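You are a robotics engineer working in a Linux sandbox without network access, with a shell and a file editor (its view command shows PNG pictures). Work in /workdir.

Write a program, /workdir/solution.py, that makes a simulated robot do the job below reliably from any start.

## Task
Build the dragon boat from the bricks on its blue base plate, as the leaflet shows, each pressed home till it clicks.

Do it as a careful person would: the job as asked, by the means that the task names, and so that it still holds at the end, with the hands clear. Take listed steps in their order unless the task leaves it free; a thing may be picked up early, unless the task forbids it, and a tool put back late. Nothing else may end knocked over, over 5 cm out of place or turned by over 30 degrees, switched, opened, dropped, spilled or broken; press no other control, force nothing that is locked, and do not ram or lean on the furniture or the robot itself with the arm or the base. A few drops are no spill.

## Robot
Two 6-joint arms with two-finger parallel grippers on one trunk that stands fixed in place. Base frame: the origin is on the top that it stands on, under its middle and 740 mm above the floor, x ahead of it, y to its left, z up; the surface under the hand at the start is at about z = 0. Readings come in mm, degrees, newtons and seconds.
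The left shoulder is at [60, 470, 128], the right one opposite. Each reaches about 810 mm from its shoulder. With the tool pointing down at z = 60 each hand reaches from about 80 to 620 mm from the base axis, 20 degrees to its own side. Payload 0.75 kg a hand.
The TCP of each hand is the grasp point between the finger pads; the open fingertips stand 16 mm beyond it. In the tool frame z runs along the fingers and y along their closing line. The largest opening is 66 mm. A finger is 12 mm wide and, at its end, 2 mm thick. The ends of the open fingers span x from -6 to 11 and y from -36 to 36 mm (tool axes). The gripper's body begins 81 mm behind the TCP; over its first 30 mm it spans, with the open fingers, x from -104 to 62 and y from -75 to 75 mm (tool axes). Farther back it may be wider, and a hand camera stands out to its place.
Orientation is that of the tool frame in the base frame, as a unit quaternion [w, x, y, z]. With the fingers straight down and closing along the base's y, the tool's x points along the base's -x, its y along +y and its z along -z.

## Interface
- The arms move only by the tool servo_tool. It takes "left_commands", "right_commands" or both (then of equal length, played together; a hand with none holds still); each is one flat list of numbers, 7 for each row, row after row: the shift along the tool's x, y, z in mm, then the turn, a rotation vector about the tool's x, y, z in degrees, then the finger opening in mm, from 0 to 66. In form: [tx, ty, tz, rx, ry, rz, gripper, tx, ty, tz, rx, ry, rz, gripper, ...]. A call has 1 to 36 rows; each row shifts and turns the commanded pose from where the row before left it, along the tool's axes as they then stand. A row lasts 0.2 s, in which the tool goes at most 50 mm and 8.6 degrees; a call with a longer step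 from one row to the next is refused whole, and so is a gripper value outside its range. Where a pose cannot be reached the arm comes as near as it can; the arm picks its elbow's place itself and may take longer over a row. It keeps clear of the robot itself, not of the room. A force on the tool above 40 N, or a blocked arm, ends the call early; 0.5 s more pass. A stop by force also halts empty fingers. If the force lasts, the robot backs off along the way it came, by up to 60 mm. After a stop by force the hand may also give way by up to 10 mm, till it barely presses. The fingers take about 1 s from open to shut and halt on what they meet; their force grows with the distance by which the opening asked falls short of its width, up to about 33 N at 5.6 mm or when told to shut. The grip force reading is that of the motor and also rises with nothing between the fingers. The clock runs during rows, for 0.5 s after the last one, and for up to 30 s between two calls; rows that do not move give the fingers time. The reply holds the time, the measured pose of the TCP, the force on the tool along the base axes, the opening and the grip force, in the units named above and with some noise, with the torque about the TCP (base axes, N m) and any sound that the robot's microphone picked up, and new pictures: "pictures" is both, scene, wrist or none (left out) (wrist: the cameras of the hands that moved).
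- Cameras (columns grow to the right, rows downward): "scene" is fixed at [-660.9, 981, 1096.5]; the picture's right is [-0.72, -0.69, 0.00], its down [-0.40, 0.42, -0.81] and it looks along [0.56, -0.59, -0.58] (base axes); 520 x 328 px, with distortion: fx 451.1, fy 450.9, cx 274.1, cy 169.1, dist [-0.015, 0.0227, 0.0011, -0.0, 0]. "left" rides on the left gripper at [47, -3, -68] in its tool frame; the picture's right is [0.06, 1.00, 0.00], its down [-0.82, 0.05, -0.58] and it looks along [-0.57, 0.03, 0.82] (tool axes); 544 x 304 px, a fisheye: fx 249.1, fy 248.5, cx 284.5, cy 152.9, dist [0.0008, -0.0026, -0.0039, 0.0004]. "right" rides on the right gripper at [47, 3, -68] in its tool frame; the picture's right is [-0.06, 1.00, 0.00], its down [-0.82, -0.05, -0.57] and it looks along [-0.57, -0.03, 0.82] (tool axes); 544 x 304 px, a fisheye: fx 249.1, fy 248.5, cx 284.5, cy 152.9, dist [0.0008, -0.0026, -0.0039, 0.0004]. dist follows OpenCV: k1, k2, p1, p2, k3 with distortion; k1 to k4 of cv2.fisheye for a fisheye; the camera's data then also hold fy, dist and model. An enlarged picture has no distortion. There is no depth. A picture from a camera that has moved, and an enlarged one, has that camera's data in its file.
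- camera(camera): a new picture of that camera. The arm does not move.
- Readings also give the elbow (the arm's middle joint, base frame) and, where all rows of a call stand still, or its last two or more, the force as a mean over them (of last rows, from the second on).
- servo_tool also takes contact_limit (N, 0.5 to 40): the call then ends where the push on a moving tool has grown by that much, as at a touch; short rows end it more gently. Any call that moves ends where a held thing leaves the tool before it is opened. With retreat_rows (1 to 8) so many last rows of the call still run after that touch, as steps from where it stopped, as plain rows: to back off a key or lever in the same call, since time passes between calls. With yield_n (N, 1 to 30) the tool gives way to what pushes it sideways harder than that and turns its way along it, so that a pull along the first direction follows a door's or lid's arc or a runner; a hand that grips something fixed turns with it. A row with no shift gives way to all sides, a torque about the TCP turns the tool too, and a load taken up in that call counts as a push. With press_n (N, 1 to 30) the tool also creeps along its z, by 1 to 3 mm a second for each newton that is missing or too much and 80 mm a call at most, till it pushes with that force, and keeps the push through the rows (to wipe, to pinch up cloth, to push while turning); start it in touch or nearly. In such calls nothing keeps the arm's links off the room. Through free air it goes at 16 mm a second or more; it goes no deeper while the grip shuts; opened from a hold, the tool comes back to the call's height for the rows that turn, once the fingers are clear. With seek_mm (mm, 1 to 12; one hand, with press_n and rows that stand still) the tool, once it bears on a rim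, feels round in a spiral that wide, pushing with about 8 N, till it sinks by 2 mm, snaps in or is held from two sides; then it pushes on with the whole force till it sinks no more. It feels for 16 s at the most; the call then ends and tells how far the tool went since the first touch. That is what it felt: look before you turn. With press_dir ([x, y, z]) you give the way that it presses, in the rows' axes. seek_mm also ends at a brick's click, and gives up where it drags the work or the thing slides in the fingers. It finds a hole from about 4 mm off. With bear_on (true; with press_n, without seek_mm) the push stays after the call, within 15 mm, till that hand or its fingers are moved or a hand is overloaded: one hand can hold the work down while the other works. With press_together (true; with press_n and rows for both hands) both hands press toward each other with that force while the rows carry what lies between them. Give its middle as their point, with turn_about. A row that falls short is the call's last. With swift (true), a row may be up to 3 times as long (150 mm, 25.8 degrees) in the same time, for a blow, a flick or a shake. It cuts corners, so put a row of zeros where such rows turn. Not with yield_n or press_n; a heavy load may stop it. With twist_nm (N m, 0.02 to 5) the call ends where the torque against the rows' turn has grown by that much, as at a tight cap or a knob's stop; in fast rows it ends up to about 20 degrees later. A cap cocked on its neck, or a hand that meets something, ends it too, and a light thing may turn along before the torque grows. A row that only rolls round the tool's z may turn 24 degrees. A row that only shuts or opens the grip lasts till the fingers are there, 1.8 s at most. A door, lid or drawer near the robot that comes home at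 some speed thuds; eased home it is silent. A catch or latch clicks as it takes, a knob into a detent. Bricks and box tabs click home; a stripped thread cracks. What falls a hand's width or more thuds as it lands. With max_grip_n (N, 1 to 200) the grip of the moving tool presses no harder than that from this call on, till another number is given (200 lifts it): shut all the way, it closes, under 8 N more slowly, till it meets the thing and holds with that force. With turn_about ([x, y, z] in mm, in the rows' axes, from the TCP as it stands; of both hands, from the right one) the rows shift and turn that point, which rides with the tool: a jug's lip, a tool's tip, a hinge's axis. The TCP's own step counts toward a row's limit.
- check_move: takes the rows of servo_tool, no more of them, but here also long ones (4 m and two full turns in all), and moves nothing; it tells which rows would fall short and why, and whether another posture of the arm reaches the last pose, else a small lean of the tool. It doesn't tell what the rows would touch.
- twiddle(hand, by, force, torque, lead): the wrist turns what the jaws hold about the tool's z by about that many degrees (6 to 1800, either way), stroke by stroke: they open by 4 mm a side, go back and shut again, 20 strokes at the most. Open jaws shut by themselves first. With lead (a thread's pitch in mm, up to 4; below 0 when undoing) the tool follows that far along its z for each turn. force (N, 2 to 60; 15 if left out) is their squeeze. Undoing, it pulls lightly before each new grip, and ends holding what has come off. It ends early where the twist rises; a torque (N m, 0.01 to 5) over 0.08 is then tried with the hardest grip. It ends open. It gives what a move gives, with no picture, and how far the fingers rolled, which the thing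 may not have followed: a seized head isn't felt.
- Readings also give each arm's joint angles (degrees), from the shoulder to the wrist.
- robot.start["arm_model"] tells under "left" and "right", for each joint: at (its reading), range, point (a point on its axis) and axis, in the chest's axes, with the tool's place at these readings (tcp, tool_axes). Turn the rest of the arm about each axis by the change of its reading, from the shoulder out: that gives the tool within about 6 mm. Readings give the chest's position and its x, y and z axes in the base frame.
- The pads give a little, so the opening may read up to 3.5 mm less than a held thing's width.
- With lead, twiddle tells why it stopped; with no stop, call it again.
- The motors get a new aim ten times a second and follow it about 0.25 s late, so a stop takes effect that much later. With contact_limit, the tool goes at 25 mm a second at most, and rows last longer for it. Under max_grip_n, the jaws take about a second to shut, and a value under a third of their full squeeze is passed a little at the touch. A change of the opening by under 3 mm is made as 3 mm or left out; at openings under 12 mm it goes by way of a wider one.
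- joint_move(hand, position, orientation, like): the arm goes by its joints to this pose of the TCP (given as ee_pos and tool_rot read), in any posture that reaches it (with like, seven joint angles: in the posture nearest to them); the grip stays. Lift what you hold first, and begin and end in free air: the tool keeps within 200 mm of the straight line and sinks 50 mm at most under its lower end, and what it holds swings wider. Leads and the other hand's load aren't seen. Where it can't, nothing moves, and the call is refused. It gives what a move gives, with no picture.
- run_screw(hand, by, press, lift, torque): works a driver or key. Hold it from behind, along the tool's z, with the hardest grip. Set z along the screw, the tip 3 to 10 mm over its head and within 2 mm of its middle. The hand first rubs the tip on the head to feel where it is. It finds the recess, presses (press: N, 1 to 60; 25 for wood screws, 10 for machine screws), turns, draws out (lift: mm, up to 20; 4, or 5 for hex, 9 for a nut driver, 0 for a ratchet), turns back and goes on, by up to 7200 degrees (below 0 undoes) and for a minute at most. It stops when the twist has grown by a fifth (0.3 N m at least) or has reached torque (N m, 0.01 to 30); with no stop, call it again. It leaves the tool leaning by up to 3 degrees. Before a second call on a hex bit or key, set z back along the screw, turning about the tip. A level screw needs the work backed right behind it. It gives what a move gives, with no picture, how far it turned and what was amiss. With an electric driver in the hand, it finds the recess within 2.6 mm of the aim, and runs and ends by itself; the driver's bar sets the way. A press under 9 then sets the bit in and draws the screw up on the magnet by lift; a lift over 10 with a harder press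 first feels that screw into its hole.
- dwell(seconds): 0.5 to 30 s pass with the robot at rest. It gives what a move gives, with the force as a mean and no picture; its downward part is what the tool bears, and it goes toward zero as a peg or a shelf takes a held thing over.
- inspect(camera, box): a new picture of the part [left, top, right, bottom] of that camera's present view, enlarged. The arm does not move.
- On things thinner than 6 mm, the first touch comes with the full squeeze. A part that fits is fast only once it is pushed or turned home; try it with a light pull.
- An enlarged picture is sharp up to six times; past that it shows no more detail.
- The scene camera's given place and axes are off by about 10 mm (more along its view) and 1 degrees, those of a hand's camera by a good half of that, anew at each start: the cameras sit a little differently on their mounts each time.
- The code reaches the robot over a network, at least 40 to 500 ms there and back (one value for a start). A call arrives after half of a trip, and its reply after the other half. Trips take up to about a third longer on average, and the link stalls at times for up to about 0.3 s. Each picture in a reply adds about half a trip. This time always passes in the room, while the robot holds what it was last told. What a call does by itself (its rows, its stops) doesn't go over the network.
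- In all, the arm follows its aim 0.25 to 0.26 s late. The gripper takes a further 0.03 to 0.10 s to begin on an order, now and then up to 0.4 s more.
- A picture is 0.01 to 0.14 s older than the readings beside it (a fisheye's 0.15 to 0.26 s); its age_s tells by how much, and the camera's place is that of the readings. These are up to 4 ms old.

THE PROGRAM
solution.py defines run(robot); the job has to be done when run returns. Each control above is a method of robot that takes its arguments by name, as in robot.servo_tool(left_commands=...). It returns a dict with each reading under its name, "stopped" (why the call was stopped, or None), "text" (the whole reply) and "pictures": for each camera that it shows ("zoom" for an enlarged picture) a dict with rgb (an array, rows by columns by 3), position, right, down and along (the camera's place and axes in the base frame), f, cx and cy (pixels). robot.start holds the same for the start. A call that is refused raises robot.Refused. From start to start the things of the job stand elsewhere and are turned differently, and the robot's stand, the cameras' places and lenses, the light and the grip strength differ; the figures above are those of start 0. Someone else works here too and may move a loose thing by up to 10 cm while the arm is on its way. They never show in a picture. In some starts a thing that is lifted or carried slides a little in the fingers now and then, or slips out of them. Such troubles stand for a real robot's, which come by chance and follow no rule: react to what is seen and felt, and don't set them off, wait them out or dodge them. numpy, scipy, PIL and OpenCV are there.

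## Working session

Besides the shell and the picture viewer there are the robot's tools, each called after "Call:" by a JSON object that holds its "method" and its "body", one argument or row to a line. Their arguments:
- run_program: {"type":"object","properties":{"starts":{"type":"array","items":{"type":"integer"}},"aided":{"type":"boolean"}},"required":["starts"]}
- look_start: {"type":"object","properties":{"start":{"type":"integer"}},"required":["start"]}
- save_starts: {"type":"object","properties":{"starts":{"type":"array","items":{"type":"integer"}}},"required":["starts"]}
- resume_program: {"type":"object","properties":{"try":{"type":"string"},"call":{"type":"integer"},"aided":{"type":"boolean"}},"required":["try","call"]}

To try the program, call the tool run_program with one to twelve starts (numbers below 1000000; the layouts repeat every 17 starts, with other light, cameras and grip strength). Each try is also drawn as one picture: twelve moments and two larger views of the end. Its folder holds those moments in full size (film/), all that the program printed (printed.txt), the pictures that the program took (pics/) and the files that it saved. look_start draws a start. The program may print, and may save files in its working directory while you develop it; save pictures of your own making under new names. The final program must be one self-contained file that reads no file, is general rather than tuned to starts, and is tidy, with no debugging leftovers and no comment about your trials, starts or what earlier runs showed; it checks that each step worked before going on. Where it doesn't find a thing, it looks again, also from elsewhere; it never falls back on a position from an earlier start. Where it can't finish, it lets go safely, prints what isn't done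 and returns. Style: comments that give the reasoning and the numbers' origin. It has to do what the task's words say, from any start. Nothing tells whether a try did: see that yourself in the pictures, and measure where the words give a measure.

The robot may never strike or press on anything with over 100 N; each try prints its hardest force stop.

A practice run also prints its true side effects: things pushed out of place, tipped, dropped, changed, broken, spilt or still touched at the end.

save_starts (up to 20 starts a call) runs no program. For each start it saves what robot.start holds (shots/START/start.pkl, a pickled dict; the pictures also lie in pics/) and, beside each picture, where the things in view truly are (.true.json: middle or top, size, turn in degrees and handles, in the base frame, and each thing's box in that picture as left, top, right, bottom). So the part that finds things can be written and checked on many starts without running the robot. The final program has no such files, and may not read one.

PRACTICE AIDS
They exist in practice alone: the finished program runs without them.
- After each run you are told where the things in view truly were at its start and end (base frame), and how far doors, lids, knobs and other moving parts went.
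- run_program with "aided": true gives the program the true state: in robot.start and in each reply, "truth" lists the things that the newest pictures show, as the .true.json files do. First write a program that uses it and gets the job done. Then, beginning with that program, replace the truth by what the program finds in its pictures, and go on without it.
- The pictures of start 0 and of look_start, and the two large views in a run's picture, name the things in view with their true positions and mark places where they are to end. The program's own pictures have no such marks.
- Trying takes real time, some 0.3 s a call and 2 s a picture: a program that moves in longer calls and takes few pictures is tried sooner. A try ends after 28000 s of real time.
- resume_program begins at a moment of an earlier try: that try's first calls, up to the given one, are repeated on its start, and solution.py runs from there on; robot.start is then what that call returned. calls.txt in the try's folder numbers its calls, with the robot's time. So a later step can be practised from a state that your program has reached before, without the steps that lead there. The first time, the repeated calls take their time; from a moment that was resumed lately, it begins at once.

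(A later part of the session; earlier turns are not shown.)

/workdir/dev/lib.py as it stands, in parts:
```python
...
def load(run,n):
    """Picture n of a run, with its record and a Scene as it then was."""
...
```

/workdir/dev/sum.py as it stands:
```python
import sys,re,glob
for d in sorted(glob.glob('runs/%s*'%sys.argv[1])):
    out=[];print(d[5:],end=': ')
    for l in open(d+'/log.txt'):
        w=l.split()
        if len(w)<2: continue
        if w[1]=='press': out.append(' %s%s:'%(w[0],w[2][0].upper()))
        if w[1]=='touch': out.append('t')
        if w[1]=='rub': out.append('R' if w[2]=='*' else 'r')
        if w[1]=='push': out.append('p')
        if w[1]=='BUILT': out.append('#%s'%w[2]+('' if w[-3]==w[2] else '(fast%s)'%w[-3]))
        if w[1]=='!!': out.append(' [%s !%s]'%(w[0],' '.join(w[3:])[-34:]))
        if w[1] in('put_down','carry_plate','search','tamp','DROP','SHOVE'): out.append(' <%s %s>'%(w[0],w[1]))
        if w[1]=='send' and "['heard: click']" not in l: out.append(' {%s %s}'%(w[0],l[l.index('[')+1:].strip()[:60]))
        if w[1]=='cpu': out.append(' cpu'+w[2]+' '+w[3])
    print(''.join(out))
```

```bash
cd /workdir; sed -n 290,540p dev/src/80_builder*; cat dev/src/90_run*; cat dev/debug.py dev/exp/drop.py dev/mk.sh
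```

```text
            arm.set_grip(opening + 1)
        arm.move(shift(z=45) @ arm.tool, 60)
        self.find_boat()
        if not scene.built:
            scene.plate = like(scene.plate, BASE, turn(z=-90))
            if not self.well_calibrated:
                # It lay too far from one arm for most of the looks. Now both can take them: begin afresh.
                scene.mat, scene.loose = None, []

    # ------------------------------------------------------------ pressing home

    def line_up(self, arm, place):
        """Brings the load to a pose on the plate by eye. Returns whether it has caught on its studs instead,
        as it may if it slides down in the fingers; lifting it again would then lift the boat."""
        for _ in range(4):
            arm.move(self.scene.plate @ place @ inverse(arm.load.T), 60, within=1.3)
            T = self.watch(arm)
            if has_caught(T, self.scene.todo[0][1]):
                return True
            if not fit_to_press(arm.load.kind, inverse(arm.load.T)):
                raise Mishap(f'the {arm.load.kind.name} has slid in the fingers')
            if off_by(T, place) < 1.8:
                break
        if off_by(T, place) > 5:
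            raise Mishap(f'the {arm.load.kind.name} does not line up with its place')
        return False

    def slide(self, arm, slot, spot, low):
        """Slides the load on the studs to a spot near its place, going by the joints' readings.
        Returns whether it dropped below the height `low` on the way, or stuck fast."""
        plate, trail = self.scene.plate, []
        for number in range(6):
            T = inverse(plate) @ arm.held
            off = offset(T, slot)
            way, trail = spot - off[:2], trail[-3:] + [off]
            if off[2] < low and norm(off[:2]) < 1.3 or number > 2 and np.ptp(trail, axis=0)[:2].max() < 0.35:
                return True
            if norm(way) < 0.3 or number == 5:
                return False
            # Friction holds it back by about a millimetre, and going a little too far does no harm.
            way += (0.5 if number else 1.0) * unit(way)
            arm.rub(plate[:2, :2] @ way, wrap(heading(slot) - heading(T)), afresh=number == 0)

    def find_studs(self, arm, slot, start):
        """Sets the load on the studs at `start`, and slides it till it drops. Returns whether it seems to have."""
        arm.touch_down(self.scene.plate @ shift(z=STUD_H) @ start @ inverse(arm.load.T))
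        for number in range(len(FEELING) + 1):
            T = self.watch(arm)
            off = offset(T, slot)
            if has_caught(T, slot) or number == len(FEELING) or norm(off[:2]) > 5:
                return has_caught(T, slot)
            # If it is still high, it hardly touches. In free air a newton would take it about a millimetre lower.
            arm.bear(arm.thrust + 2 * number + np.clip(off[2] - STUD_H, 0, 3))
            low = min(offset(inverse(self.scene.plate) @ arm.held, slot)[2] - 0.4, CAUGHT)
            if any(self.slide(arm, slot, np.sign(off[0]) * np.array(spot), low) for spot in FEELING[number]):
                return True

    def drive_home(self, arm, slot):
        """Pushes ever harder till the load clicks, and any joint under it that has popped.
        Returns False if it still stands on top of the studs."""
        def height():
            return offset(inverse(self.scene.plate) @ arm.held, slot)[2]

        def has_sunk():
            # Studs that have not caught give by 0.4 mm at most. No mishap is raised here: lifting a brick
            # that is half way home would lift the boat.
            self.scene.note_boat(arm.look(CLOSE))
            return height() < max(start - 0.55, 2.0)

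        start, due, force = height(), max(self.link.fast, len(self.scene.built)) + 1, 14
        while not arm.push(self.scene.plate @ slot @ inverse(arm.load.T), force) and self.link.fast < due:
            more = min(6, 38 - norm(arm.force), 44 - force)     # a reading of 40 N would stop the arm
            if more < 1.5 or force > 25 and not has_sunk():
                break
            force += more
        return self.link.fast >= due or has_sunk()

    def press_home(self, arm):
        scene = self.scene
        kind, slot = scene.todo[0]
        # The brick lands a little toward the head, so that its drop can be felt against the height it had
        # there. That also keeps it from rubbing down a neighbour and shoving the light plate about. But the
        # orange ones stand on their towers' rear edges, where a drag to the rear could lever a joint open.
        beside = scene.bricks.holds([apply(slot, kind.corners)[:, 0].min() - 2, 0, slot[2, 3] + kind.height / 2])
        start = shift(x=2.0 if beside else -1.5 if kind is ORANGE else 1.5) @ slot
        self.travel(arm, shift(z=ABOVE) @ scene.plate @ start @ inverse(arm.load.T))
        self.watch(arm)
        if beside:
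            self.line_up(arm, shift(z=ABOVE - 3) @ start)
        for _ in range(4):
            caught = self.line_up(arm, shift(z=STUD_H + 3) @ start) or self.find_studs(arm, slot, start)
            home = caught and self.drive_home(arm, slot)
            arm.ease()
            if home:
                if kind is BROWN:
                    # Beside an oar the fingers stand between studs, and could prise the bricks there loose.
                    # So they open only a little, and the boat is lifted to drop clear of them as they do.
                    arm.move(shift(z=2.5) @ arm.tool, 20)
                return self.confirm(self.let_go(arm, 1.8 if kind is BROWN else 12, scene.plate @ slot))
        raise Mishap(f'the {kind.name} does not find its studs')

    def hover(self, spot, height, opening):
        """Brings the handiest pair of fingertips over a pose on the plate. Returns the arm and its grip there."""
        plate = self.scene.plate
        arm, grip = min(((arm, spot @ grip_at((0, 0, 0), yaw)) for arm in self.arms for yaw in (0, 180)),
                        key=lambda way: (not can_work(way[0], plate @ way[1]), off_by(way[0].tool, plate @ way[1])))
        arm.grip = opening
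        self.travel(arm, plate @ grip @ shift(z=-height))
        return arm, grip

    def tamp(self, kind, slot):
        """Presses a brick with a fingertip on each of a column's two studs: the first and the last column
        that is borne from below, is bare, and has no tall neighbour."""
        def filled(x, z):
            return self.scene.boat.holds(apply(slot, [x, 0, z]))

        columns = sorted(x for x in kind.studs[:, 0] if filled(x, -2) and not filled(x, kind.height + 2)
                         and not any(filled(x + step, kind.height + 12) for step in (-PITCH, PITCH)))
        for x in {*columns[:1], *columns[-1:]}:
            arm, grip = self.hover(slot @ shift(x, 0, kind.height + STUD_H), 20, opening=PITCH - 3)
            for height in (20, 7):
                arm.move(self.scene.plate @ grip @ shift(z=-height), 60, within=1.0)
                self.watch_boat(arm)
            fast = self.link.fast
            for force in (10, 18, 26, 32):
                if arm.push(self.scene.plate @ grip, force) or self.link.fast > fast or norm(arm.force) > 32:
                    break
            arm.ease()
            arm.move(shift(z=20) @ arm.tool, 60)

    def mend(self):
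        """Presses brick after brick, the latest first, till every joint that has popped has clicked again."""
        for kind, slot in self.scene.built[::-1]:
            if self.link.fast < len(self.scene.built):
                self.tamp(kind, slot)

    def confirm(self, part):
        """Checks that a brick that lies at its place is level with it and has clicked; if not, presses it again."""
        scene = self.scene
        kind, slot = scene.todo[0]
        for tamped in range(3):
            arm, _ = self.hover(slot @ shift(*grip_point(kind)), ABOVE, opening=44)
            seen = like(inverse(scene.plate) @ part.T, kind, slot)
            picture = self.watch_boat(arm)
            T, quality = max((scene.fit_on_boat(picture, kind, X) for X in (slot, seen)), key=lambda entry: entry[1])
            if quality < 0.45:
                scene.lose(part)
                raise Mishap(f'the {kind.name} does not show at its place')
            part.T, off = scene.plate @ T, offset(T, slot)
            # The picture tells the height to a millimetre at worst; a brick that has only caught is 3 mm high.
            if norm(off[:2]) < 2 and (off[2] < 2 if self.link.fast > self.fast else off[2] < 1.2 and tamped):
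                scene.add_built(part)
                if self.link.fast <= self.fast:
                    self.mend()
                self.fast = self.link.fast
                return None
            if off[2] > 2.5 and (tamped or norm(off[:2]) > 1):
                return self.take([part], scene.plate)
            if tamped < 2:
                self.tamp(kind, slot)
        raise Mishap(f'the {kind.name} does not go home')

    # ------------------------------------------------------------ the job

    def step(self):
        """Does the one thing that is due next, going by what is held and where things were last seen."""
        scene = self.scene
        kind, slot = scene.todo[0]
        berth = choose_berth(scene, self.arms)
        holder = next((arm for arm in self.arms if arm.load), None)
        placed = [part for part in scene.of_kind(kind)
                  if off_by(like(part.T, kind, scene.plate @ slot), scene.plate @ slot) < 8]
        # Bricks that have fallen on the plate, or that lie where it has to go, are cleared first.
        clutter = ([part for part in scene.loose if scene.over_plate(part.middle)]
                   or berth is not scene.plate and in_the_way(scene, berth))
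        if holder:
            if (berth is scene.plate and not clutter and holder.load.kind is kind and holder.load.doubts < 3
                    and can_press(holder, kind, inverse(holder.load.T), berth @ slot)):
                self.press_home(holder)
            else:
                self.put_down(holder, berth)
        elif scene.lost is not None or not scene.of_kind(kind):
            self.search()
            if not scene.of_kind(kind):
                raise Unfinished(f'no {kind.name} is to be found')
        elif placed:
            self.confirm(placed[0])
        elif clutter or berth is scene.plate:
            self.take(clutter or scene.of_kind(kind), berth)
        else:
            self.carry_boat(berth)

    def finish(self):
        """Sees to it that all joints have clicked, and takes a last look at the top of each tower."""
        scene = self.scene
        self.mend()
        tops = [(kind, slot) for kind, slot in scene.built if not any(map(scene.bricks.holds, apply(slot, kind.studs)))]
        picture = self.find_boat()
        for kind, slot in tops:
            T, quality = scene.fit_on_boat(picture, kind, slot)
            if quality < 0.45 or off_by(T, slot) > 4:
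                raise Unfinished(f'the {kind.name} no longer shows at its place')
        if self.link.fast < len(scene.built):
            raise Unfinished('all bricks are in their places, but not all were heard to click')

    def recover(self):
        """Draws clear after a mishap, and finds out what is still held and where the boat is."""
        for arm in self.arms:
            if arm.tool[2, 3] < 200:
                arm.back_off()
            if arm.load and arm.opening < 10:       # no brick is under 15 mm wide
                self.scene.lost, arm.load = arm.held[:3, 3], None
                arm.set_grip(66)
        self.find_boat()

    def build(self):
        scene, troubled, tries = self.scene, False, 0
        while True:
            # Righting a toppled brick, or clearing a berth for the plate, takes a dozen steps.
            done, tries = len(scene.built), tries + 1
            if tries > 24:
                raise Unfinished('too many tries have come to nothing')
            try:
                if troubled:
                    self.recover()
                troubled = False
                if scene.mat is None:
                    self.calibrate()
                    self.survey()
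                elif scene.todo:
                    self.step()
                else:
                    return self.finish()
            except Mishap as mishap:
                print(f'Trying again: {mishap}.')
                troubled = True
            tries *= len(scene.built) == done

    def withdraw(self):
        """Puts down what is held, and takes the hands clear."""
        for arm in self.arms:
            try:
                if arm.load:
                    self.put_down(arm, self.scene.plate)
                self.park(arm)
            except (Mishap, Unfinished) as reason:
                print(f'The {arm.side} hand stays where it is: {reason}.')


def run(robot):
    builder = Builder(robot)
    try:
        builder.build()
        print('The dragon boat is built.')
    except Unfinished as reason:
        print(f'Not finished: {reason}.')
        if builder.scene.todo:
            print('Still to be put on:', ', '.join(kind.name for kind, _ in builder.scene.todo) + '.')
    builder.withdraw()


# ---- development only
import pickle, time, os
np.set_printoptions(precision=1, suppress=True, linewidth=250)
LOG=open('log.txt','w'); B=[None]; CALLS=[0]; LAST=[{'clock':0}]; META={}; Q=[0,0]; NM=[0]
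LIMIT=[20,2500,5]
def log(*a): print('%4d'%CALLS[0],*a,file=LOG,flush=True)
def hook(cls,name,before=None,after=None):
    f=getattr(cls,name) if cls else globals()[name]
    def g(*a,**k):
        if before: before(*a,**k)
        try: r=f(*a,**k)
        except (Mishap,Unfinished) as e:
            if not hasattr(e,'logged'): e.logged=1; log('  !!',name,e)
            raise
        if after: after(r,*a,**k)
        return r
    setattr(cls,name,g) if cls else globals().__setitem__(name,g)
def extra(r): return [l[:170] for l in r['text'].split('\n') if l.startswith('heard')]+([r['stopped'][:150]] if r.get('stopped') else [])
def called(r,link,control,**k):
    if 'clock' in r: LAST[0]=r
    x=extra(r)
    if x: log('   send',control,'t%.0f'%LAST[0]['clock'],x)
hook(Link,'call',before=lambda *a,**k:CALLS.__setitem__(0,CALLS[0]+1),after=called)
hook(Builder,'__init__',after=lambda r,s,robot:B.__setitem__(0,s))
def keep(p,arm,box,**k):
    sc=B[0].scene; p.n=CALLS[0]
    cv2.imwrite('p%04d.jpg'%p.n,p.rgb[...,::-1],[1,96])
    META[p.n]=dict(f=p.f,c=p.centre,eye=p.eye,tool=arm.tool,mount=arm.mount,opening=arm.opening,side=arm.side,plate=sc.plate,built=len(sc.built),load=arm.load and (arm.load.kind.name,arm.load.T),loose=[(q.kind.name,q.T) for q in sc.loose],mat=sc.mat,offsets=arm.offsets)
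hook(Arm,'look',after=keep)
_fit=fit
def fit(*a,**k):
    r=_fit(*a,**k); Q[0]=max(Q[0],r[1]); return r
hook(Arm,'track_load',before=lambda a,p:Q.__setitem__(0,0),after=lambda r,a,p:setattr(a,'q',Q[0]))
_fip=fit_in_place
def fit_in_place(p,shape,T,spread,**o):
    r=_fip(p,shape,T,spread,**o); Q[1]=r[1]; return r
def inhand(arm):
    g=inverse(arm.load.T); return np.r_[apply(g,TIP)-grip_point(arm.load.kind),np.degrees(g[:2,2])]
def rel(arm):
    sc=B[0].scene; slot=sc.todo[0][1]; T=inverse(sc.plate)@arm.held; return np.r_[offset(T,slot),six(T@inverse(slot))[3:]]
def F(a): return LAST[0].get(a.side+'_wrist_force')
hook(Builder,'watch',after=lambda r,s,arm:log('    rel',rel(arm),'hand',inhand(arm),'q %.2f %.2f'%(arm.q,Q[1]),'plate',six(s.scene.plate)[[0,1,2,5]]))
hook(Scene,'add_built',before=lambda s,p:log('  BUILT',len(s.built)+1,six(inverse(s.plate@s.todo[0][1])@like(p.T,p.kind,s.plate@s.todo[0][1])),'fast',B[0].link.fast,'t%.0f'%LAST[0]['clock'],'%.2f'%Q[1]))
def chosen(h,*a):
    if h: log('take',h.arm.side,h.part.kind.name,h.T[:3,3],'studs',h.T[:3,2],'yaw %.0f'%heading(h.T),'tilt %.0f'%tilt_of(h.T@h.grip),'rel %.0f'%tilt_of(h.grip))
hook(None,'choose_hold',after=chosen)
def took(r,s,*a):
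    for arm in s.arms:
        if arm.load: log('    held',inhand(arm),'q %.2f'%arm.q,'g',arm.opening)
hook(Builder,'take',after=took)
hook(Builder,'press_home',before=lambda s,a:log('press',a.side,a.load.kind.name))
hook(Builder,'put_down',before=lambda s,a,b:log('put_down',a.side,a.load.kind.name))
hook(None,'choose_spot',after=lambda r,*a:r and log('   spot',r[0][:3,3],'lean %.0f -> %.0f'%(lean(r[0]),lean(r[1]))))
hook(Builder,'carry_boat',before=lambda s,b:log('carry_plate',six(s.scene.plate),six(b)),after=lambda r,s,b:log('  plate',six(s.scene.plate)))
hook(Builder,'calibrate',after=lambda r,s:log('calibrated',six(s.scene.plate),[a.offsets for a in s.arms]))
hook(Builder,'survey',after=lambda r,s:log('survey',len(s.scene.loose),'missing',[k.name for k in s.scene.missing()]))
hook(Builder,'search',before=lambda s:log('search',[k.name for k in s.scene.missing()],s.scene.lost),after=lambda r,s:log('  searched',[k.name for k in s.scene.missing()]))
hook(Scene,'find_again',after=lambda r,s,p,part:log('  again',part.kind.name,part.middle,part.T[:3,2],'->',r and (r.kind.name,r.middle,r.T[:3,2])) if not r or r.kind is not part.kind or off_by(like(r.T,r.kind,part.T),part.T)>10 or quarters(r.T) else 0)
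hook(Builder,'find_boat',after=lambda r,s:log('find_boat',six(s.scene.plate)))
hook(Builder,'tamp',before=lambda s,k,slot:log('tamp',k.name))
hook(Builder,'recover',before=lambda s:NM.__setitem__(0,NM[0]+1))
def brake(s):
    if os.path.exists('/workdir/STOP') or NM[0]>LIMIT[2] or len(s.scene.built)>=LIMIT[0] or LAST[0]['clock']>LIMIT[1]: raise Unfinished('stopped for development')
hook(Builder,'step',before=brake)
def relq(a): return rel(a)[[0,1,2,5]] if a.load else ''
hook(Arm,'rub',after=lambda r,a,w,y,afresh:log('   rub','*' if afresh else ' ',(inverse(B[0].scene.plate)[:2,:2]@w),'->',relq(a),'lead',(a.aim-a.joints)[3:],'F',a.force))
hook(Arm,'touch_down',after=lambda r,a,g:log('   touch','F',F(a)))
hook(Arm,'bear',after=lambda r,a,f:log('   bear %.1f'%f,relq(a),a.force))
hook(Arm,'push',after=lambda r,a,g,f:log('   push %.0f'%f,'F',F(a),relq(a),'fast',a.link.fast,'t%.0f'%LAST[0]['clock']))
_run=run
def run(robot):
    t=time.process_time()
    try: _run(robot)
    finally: pickle.dump(META,open('meta.pkl','wb')); log('cpu %.0f'%(time.process_time()-t),'t%.0f'%LAST[0]['clock'])
LIMIT[:]=[21,3300,16]
RNG=[None]; DONE=set(); P=[0.13,0.02]
_press=Builder.press_home
def press(s,arm):
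    n=len(s.scene.built); rng=RNG[0]=RNG[0] or np.random.default_rng(int(s.link.robot.start['pictures']['scene']['rgb'].sum()))
    new=n not in DONE; DONE.add(n)
    if new and rng.random()<P[0]:
        kind,slot=s.scene.todo[0]; goal=shift(z=ABOVE)@s.scene.plate@slot@inverse(arm.load.T); share=rng.choice([0,0.4,0.7,0.85,1])
        T=arm.line(arm.tool,goal,5); T=T[int(share*(len(T)-1))]; T[2,3]=max(T[2,3],goal[2,3] if share else 0)+15
        T=T@turn(y=rng.uniform(-25,25))
        if arm.reaches(T): s.travel(arm,T)
        log('DROP',kind.name,share,arm.held[:3,3])
        arm.set_grip(66); arm.set_grip(0); raise Mishap('dropped on purpose')
    _press(s,arm)
Builder.press_home=press
_step=Builder.step; MOVED=set()
def step(s):
    sc=s.scene; n=len(sc.built)
    if RNG[0] and n not in MOVED and not any(a.load for a in s.arms):
        MOVED.add(n)
        if RNG[0].random()<P[1]:
            for _ in range(200):
                T=shift(*RNG[0].uniform(-70,70,2))@sc.plate@turn(z=RNG[0].uniform(-30,30))
                if lies_well(sc,T,-5) and not in_the_way(sc,T) and off_by(T,sc.plate)>40 and choose_boat_grip(sc,s.arms,T):
                    old=sc.plate; log('SHOVE',six(T)); s.carry_boat(T); sc.plate=old; break
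    _step(s)
Builder.step=step
#!/bin/bash
# mk.sh [experiment.py]: builds solution.py from the sources (+ debugging + experiment)
cd /workdir
if [ "$1" = final ]; then cat dev/src/*.py > solution.py; else cat dev/src/*.py dev/debug.py $1 > solution.py; fi
python -c "import ast;ast.parse(open('solution.py').read())"
```

```bash
cd /workdir; cp -r dev/src dev/src_028; cat tmp/u7.py; python tmp/u7.py 028_start31:229 028_start35:270; cat dev/lib.py; cat dev/ed.py; ls runs | tail -15
```

```text
exec(open('/workdir/dev/lib.py').read())
_f=fit_in_place
def fit_in_place(*a,**k):
    r=_f(*a,**k); print('   fit',six(r[0]),'%.2f'%r[1],end=''); return r
_b=Scene.blue_match
def bm(s,p,T,px,blue):
    r=_b(s,p,T,px,blue); print(' %.2f'%r,end=''); return r
Scene.blue_match=bm
for a in sys.argv[1:]:
    run,n=a.split(':'); p,m,sc=load(run,int(n))
    if m['load']: p.cover(apply(inverse(m['mount'])@m['load'][1],KN[m['load'][0]].extremes))
    print(a,six(sc.plate)); r=sc.note_boat(p); print('\n ->',r,six(sc.plate))
028_start31:229 [216.6   -0.19   9.08   0.12   0.12 -90.03]
   fit [216.41  -0.18   8.88   0.13   0.17 -90.02] 0.97 0.88 0.89 0.88 0.23 0.26   fit [216.41 -16.18   8.84   0.12   0.17 -90.02] 0.98 0.89 0.89 0.88 0.23 0.26
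 -> True [216.41 -16.18   8.84   0.12   0.17 -90.02]
028_start35:270 [203.83   1.54   9.73   0.05  -0.01 -89.85]
   fit [203.91   1.55   9.87   0.11  -0.03 -89.88] 0.98 0.91 0.92 0.91 0.24 0.25   fit [203.94 -14.45   9.85   0.12  -0.02 -89.88] 0.98 0.92 0.92 0.91 0.24 0.25
 -> True [203.94 -14.45   9.85   0.12  -0.02 -89.88]
import glob,pickle,sys,time,json
exec(''.join(open(f).read() for f in sorted(glob.glob('/workdir/dev/src/[1-8]*.py'))))
sys.path.insert(0,'/workdir/dev')
from mont import mont
np.set_printoptions(precision=2,suppress=True,linewidth=200)
def draw(pic,items,scale=1,crop=None,gamma=0.8):
    im=np.clip((pic.rgb[...,::-1]/255.)**gamma*255,0,255).astype(np.uint8)
    im=cv2.resize(im,None,fx=scale,fy=scale,interpolation=cv2.INTER_CUBIC); allp=[]
    for it in items:
        sh,T=it[:2]; idx=visible_edges(pic,sh,T); uv=(pic.project(apply(T,sh.points[idx]))+0.5)*scale-0.5; allp.append(uv)
        for u in uv: cv2.circle(im,tuple((u*16).astype(int)),10,(255,0,255) if getattr(sh,'colour','')not in('red','blue') else (0,255,255),-1,cv2.LINE_AA,4)
    if crop:
        uv=np.vstack(allp); a=np.maximum(uv.min(0)-crop,0).astype(int); b=(uv.max(0)+crop).astype(int); im=im[a[1]:b[1],a[0]:b[0]]
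    return im
KN={k.name:k for k in KINDS+(BASE,)}
def load(run,n):
    """Picture n of a run, with its record and a Scene as it then was."""
    if run not in METAS: METAS[run]=pickle.load(open('/workdir/runs/%s/meta.pkl'%run,'rb'))
    n=min((k for k in METAS[run] if k>=n),default=max(METAS[run])); m=METAS[run][n]; e=m['eye']
    p=Picture(dict(rgb=cv2.imread('/workdir/runs/%s/p%04d.jpg'%(run,n))[...,::-1].copy(),f=m['f'],cx=m['c'][0],cy=m['c'][1],right=e[:3,0],down=e[:3,1],along=e[:3,2],position=e[:3,3]))
    for side in (1,-1): p.cover(apply(inverse(m['mount']),np.vstack([finger_corners(m['opening'],side,b) for b in (0,60)])))
    sc=Scene(); sc.plate=m['plate']; sc.mat=m['mat']; sc.loose=[Part(KN[k],T) for k,T in m['loose']]
    for _ in range(m["built"]): q=Part(sc.todo[0][0],np.eye(4)); sc.loose.append(q); sc.add_built(q)
    return p,m,sc
METAS={}
def show(run,n,scale=1):
    p,m,sc=load(run,n); E=inverse(p.eye)
    items=[(q.kind,E@q.T) for q in sc.loose]+([(sc.boat,E@sc.plate)] if sc.plate is not None else [])
    if m['load'] and m['load'][0] in KN: items.append((KN[m['load'][0]],inverse(m['mount'])@m['load'][1]))
    im=draw(p,items,scale); cv2.putText(im,'%s %d'%(run,n),(5,20),0,0.6,(0,0,255),2); return im
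def sub(name,*pairs):
    import glob
    p=glob.glob('/workdir/dev/src/%s*'%name)[0] if name[0].isdigit() else '/workdir/'+name
    s=open(p).read()
    for a,b in zip(pairs[::2],pairs[1::2]):
        assert s.count(a)==1,(name,s.count(a),a)
        s=s.replace(a,b)
    open(p,'w').write(s)
def between(name,a,b,new):
    import glob
    p=glob.glob('/workdir/dev/src/%s*'%name)[0] if name[0].isdigit() else '/workdir/'+name
    s=open(p).read(); assert s.count(a)==1,(name,s.count(a),a)
    i=s.index(a); j=len(s) if b is None else s.index(b,i)
    open(p,'w').write(s[:i]+new+s[j:])
027_start31
027_start33
027_start42
027_start46
027_start58
028_start19
028_start20
028_start22
028_start31
028_start33
028_start35
028_start42
028_start46
028_start58
028_start75
```

```bash
cd /workdir; python dev/sum.py 028; cat tmp/u3.py; cat tmp/pl.py; cat tmp/t9.py
```

```text
028_start19:  103L:tRrpp#1 135R:tRrrp#2 168L:tRpp#3 <208 put_down> 229L:tRp#4 256R:tRrpp#5 292R:tRp#6 <323 DROP> [325 !dropped on purpose] <329 search> <351 put_down> 375L:tRrrp#7 409R:tRrp {422 'heard: pop']} <424 tamp>pppppppp#8(fast7) <458 tamp>pppppppp <483 tamp>pppppppp <510 tamp>ppppp 545L:tRrp#9 570L:tRp#10 <610 put_down> 635R:tp#11 668R:tRp#12 700L:tRp#13 <715 SHOVE> <715 carry_plate> <759 DROP> [761 !dropped on purpose] <774 search> <819 carry_plate> [849 !und brick is not where it was seen] <854 search> [879 !und brick is not where it was seen] <885 search> 904L:tp#14 [924 !und brick is not where it was seen] <928 search> [946 !und brick is not where it was seen] <951 search> [966 !und brick is not where it was seen] <970 search> [1078 !o beige round brick is to be found] cpu169 t2624
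028_start20:  104L:tRRrrrrpp#1 143R:tRrp#2 176L:tRrrrrpp#3 213L:tRrrp#4 246R:tRrppp#5 278R:tRrp#6 [303 !2x6 plate is not where it was seen] <307 search> 320R:tRp#7 352R:tRp#8 <387 DROP> [389 !dropped on purpose] <396 search> 410L:tRrp#9 434L:tRp#10 466L:tRrrrp#11 <505 DROP> [507 !dropped on purpose] <512 search> 616R:tp#12 641L:tRrp#13 672L:tRrp#14 708R:tRp#15 <722 search> <742 put_down> <763 put_down> [775 !2x2 brick is not where it was seen] <779 search> {789 'heard: pop']} <806 put_down> [818 !2x2 brick is not where it was seen] <821 search> <837 put_down> <860 put_down> 880R:tRrpppppp <906 tamp>pppppppp#16(fast15) <934 tamp>pppppppp <962 tamp> [969 !the boat is not where it was seen] [1018 !t get down to the orange 1x2 brick] [1066 !t get down to the orange 1x2 brick] [1113 !t get down to the orange 1x2 brick] <1164 put_down> 1186L:tRppppp#17(fast16) <1229 put_down> 1250R:tRppppp [1270 !the boat is not where it was seen] [1277 !the boat is not where it was seen] [1284 !the boat is not where it was seen]#18(fast17) 1304R:tRrpppppp#19(fast18) 1342R:tRrpppp#20(fast19) <1363 tamp>pppp <1376 tamp> <1376 tamp> <1376 tamp>pppp <1391 tamp> <1391 tamp> [1394 !the boat is not where it was seen] <1399 tamp>pppp <1412 tamp> <1412 tamp> <1412 tamp>pppp <1427 tamp> <1427 tamp> [1431 !the boat is not where it was seen] <1436 tamp>pppp <1448 tamp> <1448 tamp> <1448 tamp>pppp <1467 tamp> <1467 tamp> [1471 !the boat is not where it was seen] <1476 tamp>pppp <1489 tamp> <1489 tamp> <1489 tamp>pppp <1506 tamp> <1506 tamp> [1510 !the boat is not where it was seen] <1514 tamp>pppp <1527 tamp> <1527 tamp> <1527 tamp>pppp <1540 tamp> <1540 tamp> [1544 !the boat is not where it was seen] <1550 tamp>pppp <1563 tamp> <1563 tamp> <1563 tamp>pppp <1578 tamp> <1578 tamp> [1588 !the boat is not where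 it was seen] <1594 tamp>pppp <1610 tamp> <1610 tamp> <1610 tamp>pppp <1629 tamp> <1629 tamp> [1634 !the boat is not where it was seen] <1638 tamp>pppp <1651 tamp> <1651 tamp> <1651 tamp>pppp <1667 tamp> <1667 tamp> [1672 !the boat is not where it was seen] <1678 tamp>pppp <1692 tamp> <1692 tamp> <1692 tamp>pppp <1706 tamp> <1706 tamp> [1711 !the boat is not where it was seen] <1716 tamp>pppp <1728 tamp> <1728 tamp> <1728 tamp>pppp <1743 tamp> <1743 tamp> [1748 !the boat is not where it was seen] <1753 tamp>pppp <1766 tamp> <1766 tamp> <1766 tamp>pppp <1782 tamp> <1782 tamp> [1787 !the boat is not where it was seen] <1793 tamp>pppp <1808 tamp> <1808 tamp> <1808 tamp>pppp <1823 tamp> <1823 tamp> [1826 !the boat is not where it was seen] <1830 tamp>pppp <1844 tamp> <1844 tamp> <1844 tamp>pppp <1860 tamp> <1860 tamp> [1863 !the boat is not where it was seen] <1869 tamp>pppp <1882 tamp> <1882 tamp> <1882 tamp>pppp <1895 tamp> <1895 tamp> [1905 !the boat is not where it was seen] <1910 tamp>pppp <1924 tamp> <1924 tamp> <1924 tamp>pppp <1940 tamp> <1940 tamp> [1948 !the boat is not where it was seen] <1953 tamp>pppp <1968 tamp> <1968 tamp> <1968 tamp>pppp <1985 tamp> <1985 tamp> [1992 !the boat is not where it was seen] <1997 tamp>pppp <2009 tamp> <2009 tamp> <2009 tamp>pppp <2023 tamp> <2023 tamp> [2026 !the boat is not where it was seen] <2032 tamp>pppp <2044 tamp> <2044 tamp> <2044 tamp>pppp <2060 tamp> <2060 tamp> [2065 !the boat is not where it was seen] <2071 tamp>pppp <2085 tamp> <2085 tamp> <2085 tamp>pppp <2100 tamp> <2100 tamp> [2104 !the boat is not where it was seen] <2110 tamp>pppp <2125 tamp> <2125 tamp> <2125 tamp>pppp <2137 tamp> <2137 tamp> [2141 !the boat is not where it was seen] <2146 tamp>pppp <2159 tamp> <2159 tamp> <2159 tamp>pppp <2174 tamp> <2174 tamp>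 [2183 !the boat is not where it was seen] <2189 tamp>pppp <2207 tamp> <2207 tamp> <2207 tamp>pppp <2222 tamp> <2222 tamp> [2227 !the boat is not where it was seen] <2232 tamp>pppp <2246 tamp> <2246 tamp> <2246 tamp>pppp <2262 tamp> <2262 tamp> [2266 !the boat is not where it was seen] <2272 tamp>pppp <2286 tamp> <2286 tamp> <2286 tamp>pppp <2302 tamp> <2302 tamp> [2306 !the boat is not where it was seen] cpu183 t5047
028_start22:  91L:tRpp#1 116R:tpp#2 148L:tRrrrpp#3 218L:tRrp#4 247R:tRrpp#5 282R:tRrrRpp#6 313R:tRrp#7 343R:tRp#8 371L:tRp#9 399L:tRrrp#10 <430 DROP> [432 !dropped on purpose] <438 search> 460L:tRrpp#11 496R:tRrp#12 523L:tRRrpp#13 557L:tp#14 [583 !und brick is not where it was seen] <587 search> 615L:tRpp#15 658R:tRp#16 687L:tRp#17 <720 put_down> 746R:tp#18 <782 put_down> 801R:tRrp#19 833R:tRrrRp#20 cpu55 t1733
028_start31:  116L:tRRppp#1 144R:tRp#2 177L:tRpp#3 [204 !2x4 brick is not where it was seen] <208 search> 222L:t [229 !the boat is not where it was seen] 234L:t [244 !the boat is not where it was seen] 249L:tRrrp#4 277R:tRrppp#5 314R:tRrp#6 348R:tRp#7 382R:tRrrp#8 416L:tRrp#9 444L:tRp#10 470L:tRrp#11 512R:tRp#12 546L:tRrpp#13 574R:tRrp#14 619R:tRp#15 <649 put_down> 671R:tRp#16 700L:tRp#17 734R:tRp#18 761R:tRrp#19 789R:tRp#20 cpu50 t1848
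028_start33:  <86 carry_plate> 217L:tpp#1 261R:tRppp#2 [288 !2x4 brick is not where it was seen] <292 search> [341 !2x4 brick is not where it was seen] {345 'stopped in row 29 (right hand): the force on the tool passe} [345 !anded pose is now the measured one] <351 search> {364 'stopped in row 19 (right hand): the arm was blocked; the co} [364 !anded pose is now the measured one] <384 put_down> <407 put_down> 427R:tRrpp#3 469L:tRrrrrp#4 505R:tRrppp#5 543R:tRrp#6 573R:tRp#7 <602 DROP> [604 !dropped on purpose] <609 search> 620R:tRrp#8 655L:tp#9 692L:tpp#10 <724 put_down> 748R:tRrp#11 784R:tRp#12 [804 !lope looks otherwise from close by] [813 !lope looks otherwise from close by] <818 search> [843 !lope looks otherwise from close by] <849 search> [874 !lope looks otherwise from close by] <879 search> [908 !lope looks otherwise from close by] <913 search> <947 put_down> 967L:tRRrrrrppp#13 1002R:tp#14 <1030 put_down> 1056R:t {1066 'heard: pop, click']}Rp#15 <1089 put_down> 1111R:tRp#16 1143L:tRrp#17 1188R:tRrp#18 1219R:tRrp#19 1256R:tRp#20 cpu130 t3137
028_start35:  <104 put_down> <111 carry_plate> 156L:tRrpp#1 185R:tRrrp#2 222L:tRrrrrpp#3 261L:t [270 !the boat is not where it was seen] 275L: [282 !the boat is not where it was seen] 287L: [294 !the boat is not where it was seen] 299L:tRrp#4 328R:tRpp#5 364R:tRp#6 404R:tRRp#7 <438 put_down> <459 DROP> [461 !dropped on purpose] <468 search> 490R:tRrp#8 520L:tRp#9 549L:tRp#10 578L:tRp#11 612R:tRrp#12 <645 DROP> [647 !dropped on purpose] <652 search> <673 put_down> 693L:tRrp#13 722L:tRrrp#14 751L:tRrp#15 <786 put_down> 810R:tp#16 841L:tRrp#17 <874 put_down> 893R:tRrp#18 [912 !2x3 slope is not where it was seen] <918 search> <933 DROP> [935 !dropped on purpose] <941 search> 955R:tRrp#19 984R:tRp#20 cpu78 t2161
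028_start42:  <77 carry_plate> 112L:tpp#1 138R:tRp#2 <156 SHOVE> <156 carry_plate> 206L: [211 !the boat is not where it was seen] <216 put_down> <223 carry_plate> 262R:tRpp#3 <303 put_down> 325L:tRrpp#4 356R:tRrrpp#5 390R:tRp#6 419R:tRp#7 452R:tRrp#8 [472 !2x2 brick is not where it was seen] <475 search> <489 DROP> [491 !dropped on purpose] <497 search> <522 put_down> 539L:tRRpp {552 'heard: pop']} <554 tamp>ppppp#9 594L:tRrrp#10 <631 DROP> [633 !dropped on purpose] <639 search> 655R:tRp#11 682R:tRp#12 712L:tRp#13 739L:tRp#14 781R:tRp#15 [839 !ot get down to the green 2x2 brick] [886 !ot get down to the green 2x2 brick] <951 put_down> 971R:tRp#16 1001L:tRrrp#17 <1027 put_down> 1052R:tRrrp#18 1080R:tRp#19 1106R:tp#20 cpu95 t2295
028_start46:  94L:tRpp#1 133R:tRrp#2 <151 SHOVE> <151 carry_plate> 191L: [195 !the boat is not where it was seen] <200 put_down> <208 carry_plate> 249R:tRrpp#3 296L:tRp#4 324R:tRrpp#5 359R:tRrp#6 <395 DROP> [397 !dropped on purpose] <402 search> 416R:tRrp#7 <445 put_down> 475R:tRrp#8 [495 !2x2 brick is not where it was seen] <499 search> 519L:tRp#9 543L:tp#10 <575 DROP> [577 !dropped on purpose] <584 search> <607 put_down> 625R:tRp#11 652R:tRp#12 <683 put_down> 701L:tRp#13 728L:tp#14 760R:tp#15 <792 DROP> [794 !dropped on purpose] <798 search> 816R:tp#16 848L:tRp#17 <891 put_down> 906R:tRp#18 931R:tRrrrpppp#19 963R:tp#20 cpu74 t2204
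028_start58:  110L:tRpp#1 <144 DROP> [146 !dropped on purpose] <151 search> <168 put_down> <204 put_down> 228R:tRppp#2 269L:tRrppp#3 <313 DROP> [315 !dropped on purpose] <321 search> <339 put_down> 370L:tRp#4 400R:tRrpp#5 <435 put_down> [449 !2x4 brick is not where it was seen] <455 search> <496 put_down> [510 !rick looks otherwise from close by] <526 put_down> 547R:tRrrp#6 581R:tRp#7 612R:tRp#8 641L:tRrp#9 668L:tRrpp#10 702L:tp#11 <742 put_down> 767R:tRp#12 795L:tRrpp#13 824L:tRp#14 <858 put_down> 878R:tp#15 <904 put_down> 932R:tRp#16 <962 put_down> 985L:tRrp#17 1019R:tRrp#18 <1052 DROP> {1053 'heard: thud']} [1054 !dropped on purpose] <1059 search> 1078R:tRrp#19 1113R:tRrrp#20 cpu122 t2491
028_start75:  108L:tRrrpp#1 142R:tRp#2 <185 DROP> [187 !dropped on purpose] <194 search> 208R:tRrRpp#3 <244 DROP> [246 !dropped on purpose] <252 search> 280L:tRp#4 309R:tRrrrppp#5 346R:tRrrppptRrp#6 <377 SHOVE> <377 carry_plate> 420R: [424 !the boat is not where it was seen] <428 put_down> 449L:tp#7 483R:tRp#8 <515 DROP> [517 !dropped on purpose] <523 search> 540L:tRp#9 569L:tRp#10 594L:tRpp#11 625L:tRp#12 660L:tRrp#13 688L:tp#14 <719 put_down> 744L:tRp#15 774L:tRrp#16 <818 put_down> 837L:tRrp#17 870R:tRrp#18 [892 !2x3 slope is not where it was seen] <898 search> 917R:tRrp#19 <951 DROP> [953 !dropped on purpose] <961 search> <981 put_down> <1002 put_down> 1029R: [1033 !the boat is not where it was seen] 1037R:tRrrrp#20 cpu102 t2341
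exec(open('/workdir/dev/lib.py').read())
import os
_m=match_anyhow; QQ=[0]
def match_anyhow(*a):
    r=_m(*a); QQ[0]=r[1]; return r
for run,lo,hi,kind,tr in (('027_start20',374,386,YELLOW,(320,-169,21)),('027_start22',400,422,YELLOW,(284,-17,21)),('027_start19',610,640,BROWN,(247,-7,49)),('027_start46',343,355,RED4,(254,-42,21)),('027_start31',590,605,SLOPE2,(185,195,15)),('027_start58',395,410,BROWN,(275,-53,21)),('027_start42',460,470,BROWN,(171,-108,20))):
    for n in range(lo,hi):
        if not os.path.exists('runs/%s/p%04d.jpg'%(run,n)): continue
        p,m,sc=load(run,n); t=time.time()
        if kind not in sc.missing(): continue
        print(run[3:],n,'view %.1f'%in_view(p,kind,shift(*tr)),[('%s d%.0f q%.2f z%.0f n%d'%(f.kind.name[-9:],norm(f.middle-tr),QQ[0],f.middle[2],len(visible_edges(p,f.kind,inverse(p.eye)@f.T)))) for f in sc.find_strays(p,kind)],'%.1f'%(time.time()-t),flush=True)
exec(open('/workdir/dev/lib.py').read())
class R: start=pickle.load(open('/workdir/shots/7/start.pkl','rb')); Refused=Exception
def cycle(b,st):
  sc=b.scene
  for k in range(6):
    t=time.time(); h=choose_hold(sc,b.arms,[st],sc.plate)
    if h is None: print(' NO HOLD',st.kind.name,len(list(holds(b.arms,st))),[round(opening_for(sc,h.T@h.grip,width_in(st.kind,h.grip),st)[1]) for h in holds(b.arms,st)]); return
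    G=h.T@h.grip; place=sc.plate@sc.slot_for(st.kind)
    print(' hold',st.kind.name,h.arm.side,'lean %.0f tilt %.0f roll %.0f'%(lean(h.T),tilt_of(G),np.degrees(np.arcsin(G[2,1]))),'at',apply(h.grip,TIP).round(),'on',h.gets_on(place),'room %.1f'%opening_for(sc,G,width_in(st.kind,h.grip),st)[1],'%.1fs'%(time.time()-t))
    if quarters(h.T)==0 and h.gets_on(place): sc.loose.remove(st); return
    sc.loose.remove(st); a=h.arm; a.load=Part(st.kind,inverse(h.grip)); a.joints=a.backward(G)
    t=time.time(); r=choose_spot(sc,b.arms,a,sc.plate); a.load=None
    if r is None: print('  NO SPOT'); return
    print('  spot',r[0][:3,3].round(),'lean %.0f->%.0f tilt %.0f fall %.0f'%(lean(r[0]),lean(r[1]),tilt_of(r[0]@h.grip),letting_go(st.kind,h.grip)[2]),'%.1fs'%(time.time()-t))
    st=Part(st.kind,r[1]); sc.loose.append(st)
if __name__=='__main__':
  for run,n,kind in (('027_start58',397,BROWN),('027_start42',468,BROWN)):
    p,m,sc=load(run,n); b=Builder(R); b.scene=sc
    st,q=next(sc.find_strays(p,kind)); sc.add_loose(st); print(run,st.middle,st.T[:3,2],q); cycle(b,st)
# regression: every first CLOSE picture of a take, and the surveys, of run 024
exec(open('/workdir/dev/lib.py').read())
import re
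for run in sys.argv[1:]:
    L=open('/workdir/runs/%s/log.txt'%run).read().split('\n'); load(run,5); ns=sorted(METAS[run])
    for l in L:
        m=re.match(r' *(\d+) take (\w+) (.*?) \[(.*?)\]',l)
        if not m: continue
        n=min(k for k in ns if k>int(m[1])); p,me,sc=load(run,n); pos=np.array(m[4].split(),float)
        part=min(sc.loose,key=lambda q:norm(q.T[:3,3]-pos))
        t=time.time(); r=sc.find_again(p,part); t=time.time()-t
        if not r or r.kind is not part.kind or off_by(like(r.T,r.kind,part.T),part.T)>12 or t>0.6: print(run,n,part.kind.name,'->',r and (r.kind.name,round(off_by(like(r.T,r.kind,part.T),part.T))),'%.1f s'%t)
```

```bash
cd /workdir; awk '$1>=280 && $1<=430' runs/028_start33/log.txt | cut -c1-220 | head -70; ls runs | sed 's/.*start//' | sort -n | uniq | tr '\n' ' '
```

```text
 282   BUILT 2 [ 0.   0.3  0.2  0.6 -0.2  0.1] fast 2 t752 0.88
 282 take right red 2x4 brick [333.5 124.1  10. ] studs [-0. -0.  1.] yaw -173 tilt 30 rel 30
 288   again red 2x4 brick [333.5 124.1  19.6] [-0. -0.  1.] -> None
 288   !! take the red 2x4 brick is not where it was seen
 292 find_boat [196.4 -37.8   8.9  -0.3   0.3 -90.1]
 292 search ['red 2x4 brick'] [333.5 124.1  19.6]
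 297   searched []
 297 take right red 2x4 brick [332.3 125.6  10.1] studs [ 0. -0.  1.] yaw -173 tilt 29 rel 30
 341   !! take the red 2x4 brick is not where it was seen
 345    send servo_tool t924 ['stopped in row 29 (right hand): the force on the tool passed its limit at 47 N (the readings are from after the stop); the commanded pose is now the m']
 345   !! find_boat stopped in row 29 (right hand): the force on the tool passed its limit at 47 N (the readings are from after the stop); the commanded pose is now the measured one
 351 find_boat [196.6 -37.7   9.1   0.3  -0.2 -90.1]
 351 search ['red 2x4 brick'] [331.4 127.9  20. ]
 358   searched []
 358 take left red 2x4 brick [336.6 127.   10.7] studs [ 0. -0.  1.] yaw 5 tilt 1 rel -0
 364    send servo_tool t990 ['stopped in row 19 (right hand): the arm was blocked; the commanded pose is now the measured one']
 364   !! take stopped in row 19 (right hand): the arm was blocked; the commanded pose is now the measured one
 369 find_boat [196.9 -37.9   9.2  -0.2   0.1 -90.1]
 369 take left red 2x4 brick [336.6 127.   10.7] studs [ 0. -0.  1.] yaw 5 tilt 1 rel -0
 384     held [ 0.1 -0.3 -0.9  0.1  0.1] q 0.93 g 30.4
 384 put_down left red 2x4 brick
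 384    spot [246.9 110.1   9. ] lean 0 -> 0
 390 take right red 2x4 brick [248.  109.7  10. ] studs [-0.  0.  1.] yaw -0 tilt -30 rel -30
 407     held [-0.3 -0.  -3.4 28.8  0.1] q 0.93 g 30.7
 407 put_down right red 2x4 brick
 407    spot [ 284.9 -130.1    9. ] lean 0 -> 0
 416 take right red 2x4 brick [ 286.8 -127.5    9.7] studs [-0. -0.  1.] yaw 89 tilt -1 rel -0
 427     held [-0.3 -0.  -0.4 -0.1  0.1] q 0.90 g 30.4
 427 press right red 2x4 brick
0 1 2 3 4 5 6 7 8 9 10 11 12 13 14 15 16 18 19 20 21 22 24 25 26 28 29 30 31 33 35 41 42 43 45 46 58 75 
```

```bash
cd /workdir; awk '$1>=715 && $1<=960' runs/028_start20/log.txt | grep -v 'rub\|bear\|touch' | cut -c1-220 | head -90
```

```text
 716     rel [ 1.3 -0.2  3.9  0.   0.4 -0.2] hand [-0.7 -0.  -0.1  0.3 -0. ] q 0.88 0.89 plate [204.5  -2.7   9.3 -88.8]
 718    send servo_tool t1589 ['heard: click']
 718    push 14 F [-2.3, -5.6, 14.8] [ 0.1 -0.  -0.6 -0.2] fast 15 t1589
 722   BUILT 15 [-0.1  0.1  0.2 -0.  -0.1  0. ] fast 15 t1595 0.97
 722 search ['green 2x2 brick'] None
 727   again green 2x2 brick [303.4  17.   21.3] [ 0. -0. -1.] -> ('green 2x2 brick', array([303.6,  17. ,  21.7]), array([ 0., -0., -1.]))
 727   searched []
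 727 take left green 2x2 brick [303.6  17.   31.4] studs [ 0. -0. -1.] yaw 173 tilt -50 rel 130
 731   again green 2x2 brick [303.6  17.   21.7] [ 0. -0. -1.] -> ('green 2x2 brick', array([303.9,  16. ,  23. ]), array([-0.,  0., -1.]))
 742     held [  0.2   0.5   1.7  -0.1 -43.9] q 0.90 g 30.7
 742 put_down left green 2x2 brick
 742    spot [292.7 -21.3  24.8] lean 90 -> 90
 751 take left green 2x2 brick [292.7 -21.3  24.8] studs [-0.5 -0.9  0. ] yaw -30 tilt -25 rel -115
 755   again green 2x2 brick [287.9 -29.7  24.8] [-0.5 -0.9  0. ] -> ('green 2x2 brick', array([291.8, -30.5,  25.3]), array([-0.5, -0.9,  0. ]))
 763     held [-0.3 -0.2  1.5 51.8 -0. ] q 0.97 g 30.7
 763 put_down left green 2x2 brick
 763    spot [291.9 -13.3  21.8] lean 54 -> 0
 770 take right green 2x2 brick [288.4 -19.4   9.1] studs [-0.  0.  1.] yaw -30 tilt -0 rel -0
 775   again green 2x2 brick [288.4 -19.3  18.7] [-0.  0.  1.] -> None
 775   !! take the green 2x2 brick is not where it was seen
 779 find_boat [203.9  -3.    8.8   0.1   0.2 -88.8]
 779 search ['green 2x2 brick'] [288.4 -19.3  18.7]
 783   again green 2x2 brick [277.2 -38.5  26.6] [-0.4 -0.7 -0.6] -> ('green 2x2 brick', array([277.2, -38.9,  26.4]), array([-0.4, -0.7, -0.6]))
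 783   searched []
 783 take right green 2x2 brick [280.8 -32.2  32.3] studs [-0.4 -0.7 -0.6] yaw -118 tilt -25 rel 103
 786   again green 2x2 brick [277.2 -38.9  26.4] [-0.4 -0.7 -0.6] -> ('green 2x2 brick', array([277.3, -38. ,  26.6]), array([-0.4, -0.7, -0.6]))
 789    send servo_tool t1794 ['heard: pop']
 806     held [ -0.3  -0.    2.7 -55.8  -0.1] q 0.90 g 30.7
 806 put_down right green 2x2 brick
 806    spot [ 239.1 -150.    22.4] lean 58 -> 0
 814 take right green 2x2 brick [ 231. -150.    9.] studs [ 0. -0.  1.] yaw 90 tilt -0 rel -0
 818   again green 2x2 brick [ 231.  -150.    18.6] [ 0. -0.  1.] -> None
 818   !! take the green 2x2 brick is not where it was seen
 821 find_boat [198.3  -0.7   8.7   0.1   0.2 -89.7]
 821 search ['green 2x2 brick'] [ 231.  -150.    18.6]
 827   again green 2x2 brick [ 191.9 -147.9   19. ] [-0.1  0.1 -1. ] -> ('green 2x2 brick', array([ 193.4, -148.9,   22.3]), array([ 0., -0., -1.]))
 827   searched []
 827 take right green 2x2 brick [ 193.4 -148.9   31.9] studs [ 0. -0. -1.] yaw -90 tilt 38 rel -142
 830   again green 2x2 brick [ 193.4 -148.9   22.3] [ 0. -0. -1.] -> ('green 2x2 brick', array([ 193.6, -149.1,   22.5]), array([ 0., -0., -1.]))
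 837     held [-0.   0.7  2.3  0.  36.4] q 1.00 g 30.7
 837 put_down right green 2x2 brick
 837    spot [ 209.7 -140.5   24.8] lean 90 -> 90
 846 take right green 2x2 brick [ 209.7 -140.5   24.8] studs [-1.  0. -0.] yaw 90 tilt -50 rel 40
 851   again green 2x2 brick [ 200.1 -140.5   24.8] [-1.  0. -0.] -> ('green 2x2 brick', array([ 199.3, -139.4,   24.6]), array([-1., -0.,  0.]))
 860     held [-0.  -0.4  2.5  0.2 36.6] q 0.93 g 30.4
 860 put_down right green 2x2 brick
 860    spot [ 200.5 -140.1    9. ] lean 0 -> 0
 866 take right green 2x2 brick [ 201.1 -138.7    9.2] studs [ 0. -0.  1.] yaw 90 tilt -0 rel -0
 880     held [-0.3  0.   0.  -0.  -0. ] q 0.86 g 30.4
 880 press right green 2x2 brick
 884     rel [ 1.8  1.  28.1  0.3 -0.3  0. ] hand [-0.3 -0.   0.1  0.   0.1] q 0.88 0.79 plate [199.9   0.    9.9 -89.8]
 887     rel [ 0.2  0.5  7.1  0.   0.1 -0.1] hand [-0.3  0.   0.2  0.   0.2] q 0.89 0.81 plate [199.3  -0.    9.8 -89.7]
 890     rel [ 2.5 -0.5  3.5 -0.1  0.2  0.3] hand [-0.4  0.   0.2  0.1  0.2] q 0.89 0.81 plate [199.3  -0.2   9.5 -89.6]
 893    send servo_tool t2055 ['heard: click']
 893    push 14 F [-1.2, -1.8, 14.5] [ 0.3  0.4 -0.4  0.2] fast 15 t2055
 894    push 20 F [1.8, 1.5, 21.5] [ 0.4  0.4 -0.4  0. ] fast 15 t2058
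 895    push 26 F [-0.3, 1.0, 28.1] [ 0.4  0.5 -0.5  0. ] fast 15 t2060
 897    push 32 F [0.8, 1.6, 30.7] [-0.1  0.  -0.3  0.1] fast 15 t2062
 899    push 38 F [0.1, -0.3, 35.4] [-0.1  0.  -0.4  0. ] fast 15 t2065
 901    push 41 F [1.7, 3.8, 37.9] [-0.1  0.1 -0.6  0.2] fast 15 t2068
 906 tamp green 2x2 brick
 915    push 10 F [-0.6, 0.0, 13.5]  fast 15 t2091
 916    push 18 F [-1.1, -1.3, 22.2]  fast 15 t2093
 917    push 26 F [0.4, 1.1, 26.8]  fast 15 t2095
 918    push 32 F [-0.5, -1.4, 31.7]  fast 15 t2097
 927    push 10 F [-1.3, -2.4, 11.7]  fast 15 t2113
 928    push 18 F [-2.6, -3.6, 18.9]  fast 15 t2115
 929    push 26 F [-0.8, -0.7, 28.3]  fast 15 t2118
 930    push 32 F [-1.4, -3.1, 33.0]  fast 15 t2120
 934   BUILT 16 [-0.3  0.1 -0.2  0.2  0.1  0.2] fast 15 t2126 0.92
 934 tamp green 2x2 brick
 942    push 10 F [0.3, -0.3, 13.9]  fast 15 t2140
 943    push 18 F [-0.5, -1.9, 19.9]  fast 15 t2142
 944    push 26 F [-0.9, -2.1, 25.9]  fast 15 t2145
 945    push 32 F [0.9, 0.7, 34.9]  fast 15 t2147
 957    push 10 F [-0.6, -2.4, 12.9]  fast 15 t2169
 958    push 18 F [0.1, -0.5, 19.8]  fast 15 t2171
 959    push 26 F [-1.8, -4.0, 28.2]  fast 15 t2174
 960    push 32 F [-0.6, -1.2, 35.6]  fast 15 t2176
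```

```bash
cd /workdir; cat > tmp/v1.py <<'E'
# reach check: every loose brick of every surveyed layout, with the old and the new elbow limits
exec(open('/workdir/dev/lib.py').read())
import os
class R: start=pickle.load(open('/workdir/shots/7/start.pkl','rb')); Refused=Exception
seen={}
for d in sorted(glob.glob('/workdir/runs/02[4-8]_start*'),reverse=True)+sorted(glob.glob('/workdir/runs/02[0-3]_start*'),reverse=True):
    run=os.path.basename(d); lay=int(run.split('start')[1])%17
    if lay in seen or not os.path.exists(d+'/meta.pkl'): continue
    M=pickle.load(open(d+'/meta.pkl','rb'))
    ns=[n for n in M if M[n]['mat'] is not None and len(M[n]['loose'])>=19]
    if ns: seen[lay]=(run,min(ns))
print(sorted(seen)); pickle.dump(seen,open('tmp/layouts.pkl','wb'))
E
python tmp/v1.py; ls shots; ls runs | grep -E '^00[78]' | tr '\n' ' '
```

```text
[0, 1, 2, 3, 4, 5, 6, 7, 8, 9, 10, 11, 12, 13, 14, 16]
0
1
10
11
12
13
14
15
16
2
21
25
26
29
3
4
5
6
7
8
9
007_start1 007_start11 007_start4 007_start7 007_start8 007_start9 008_start0 008_start10 008_start12 008_start13 008_start14 008_start15 008_start16 008_start2 008_start3 008_start5 008_start6 
```

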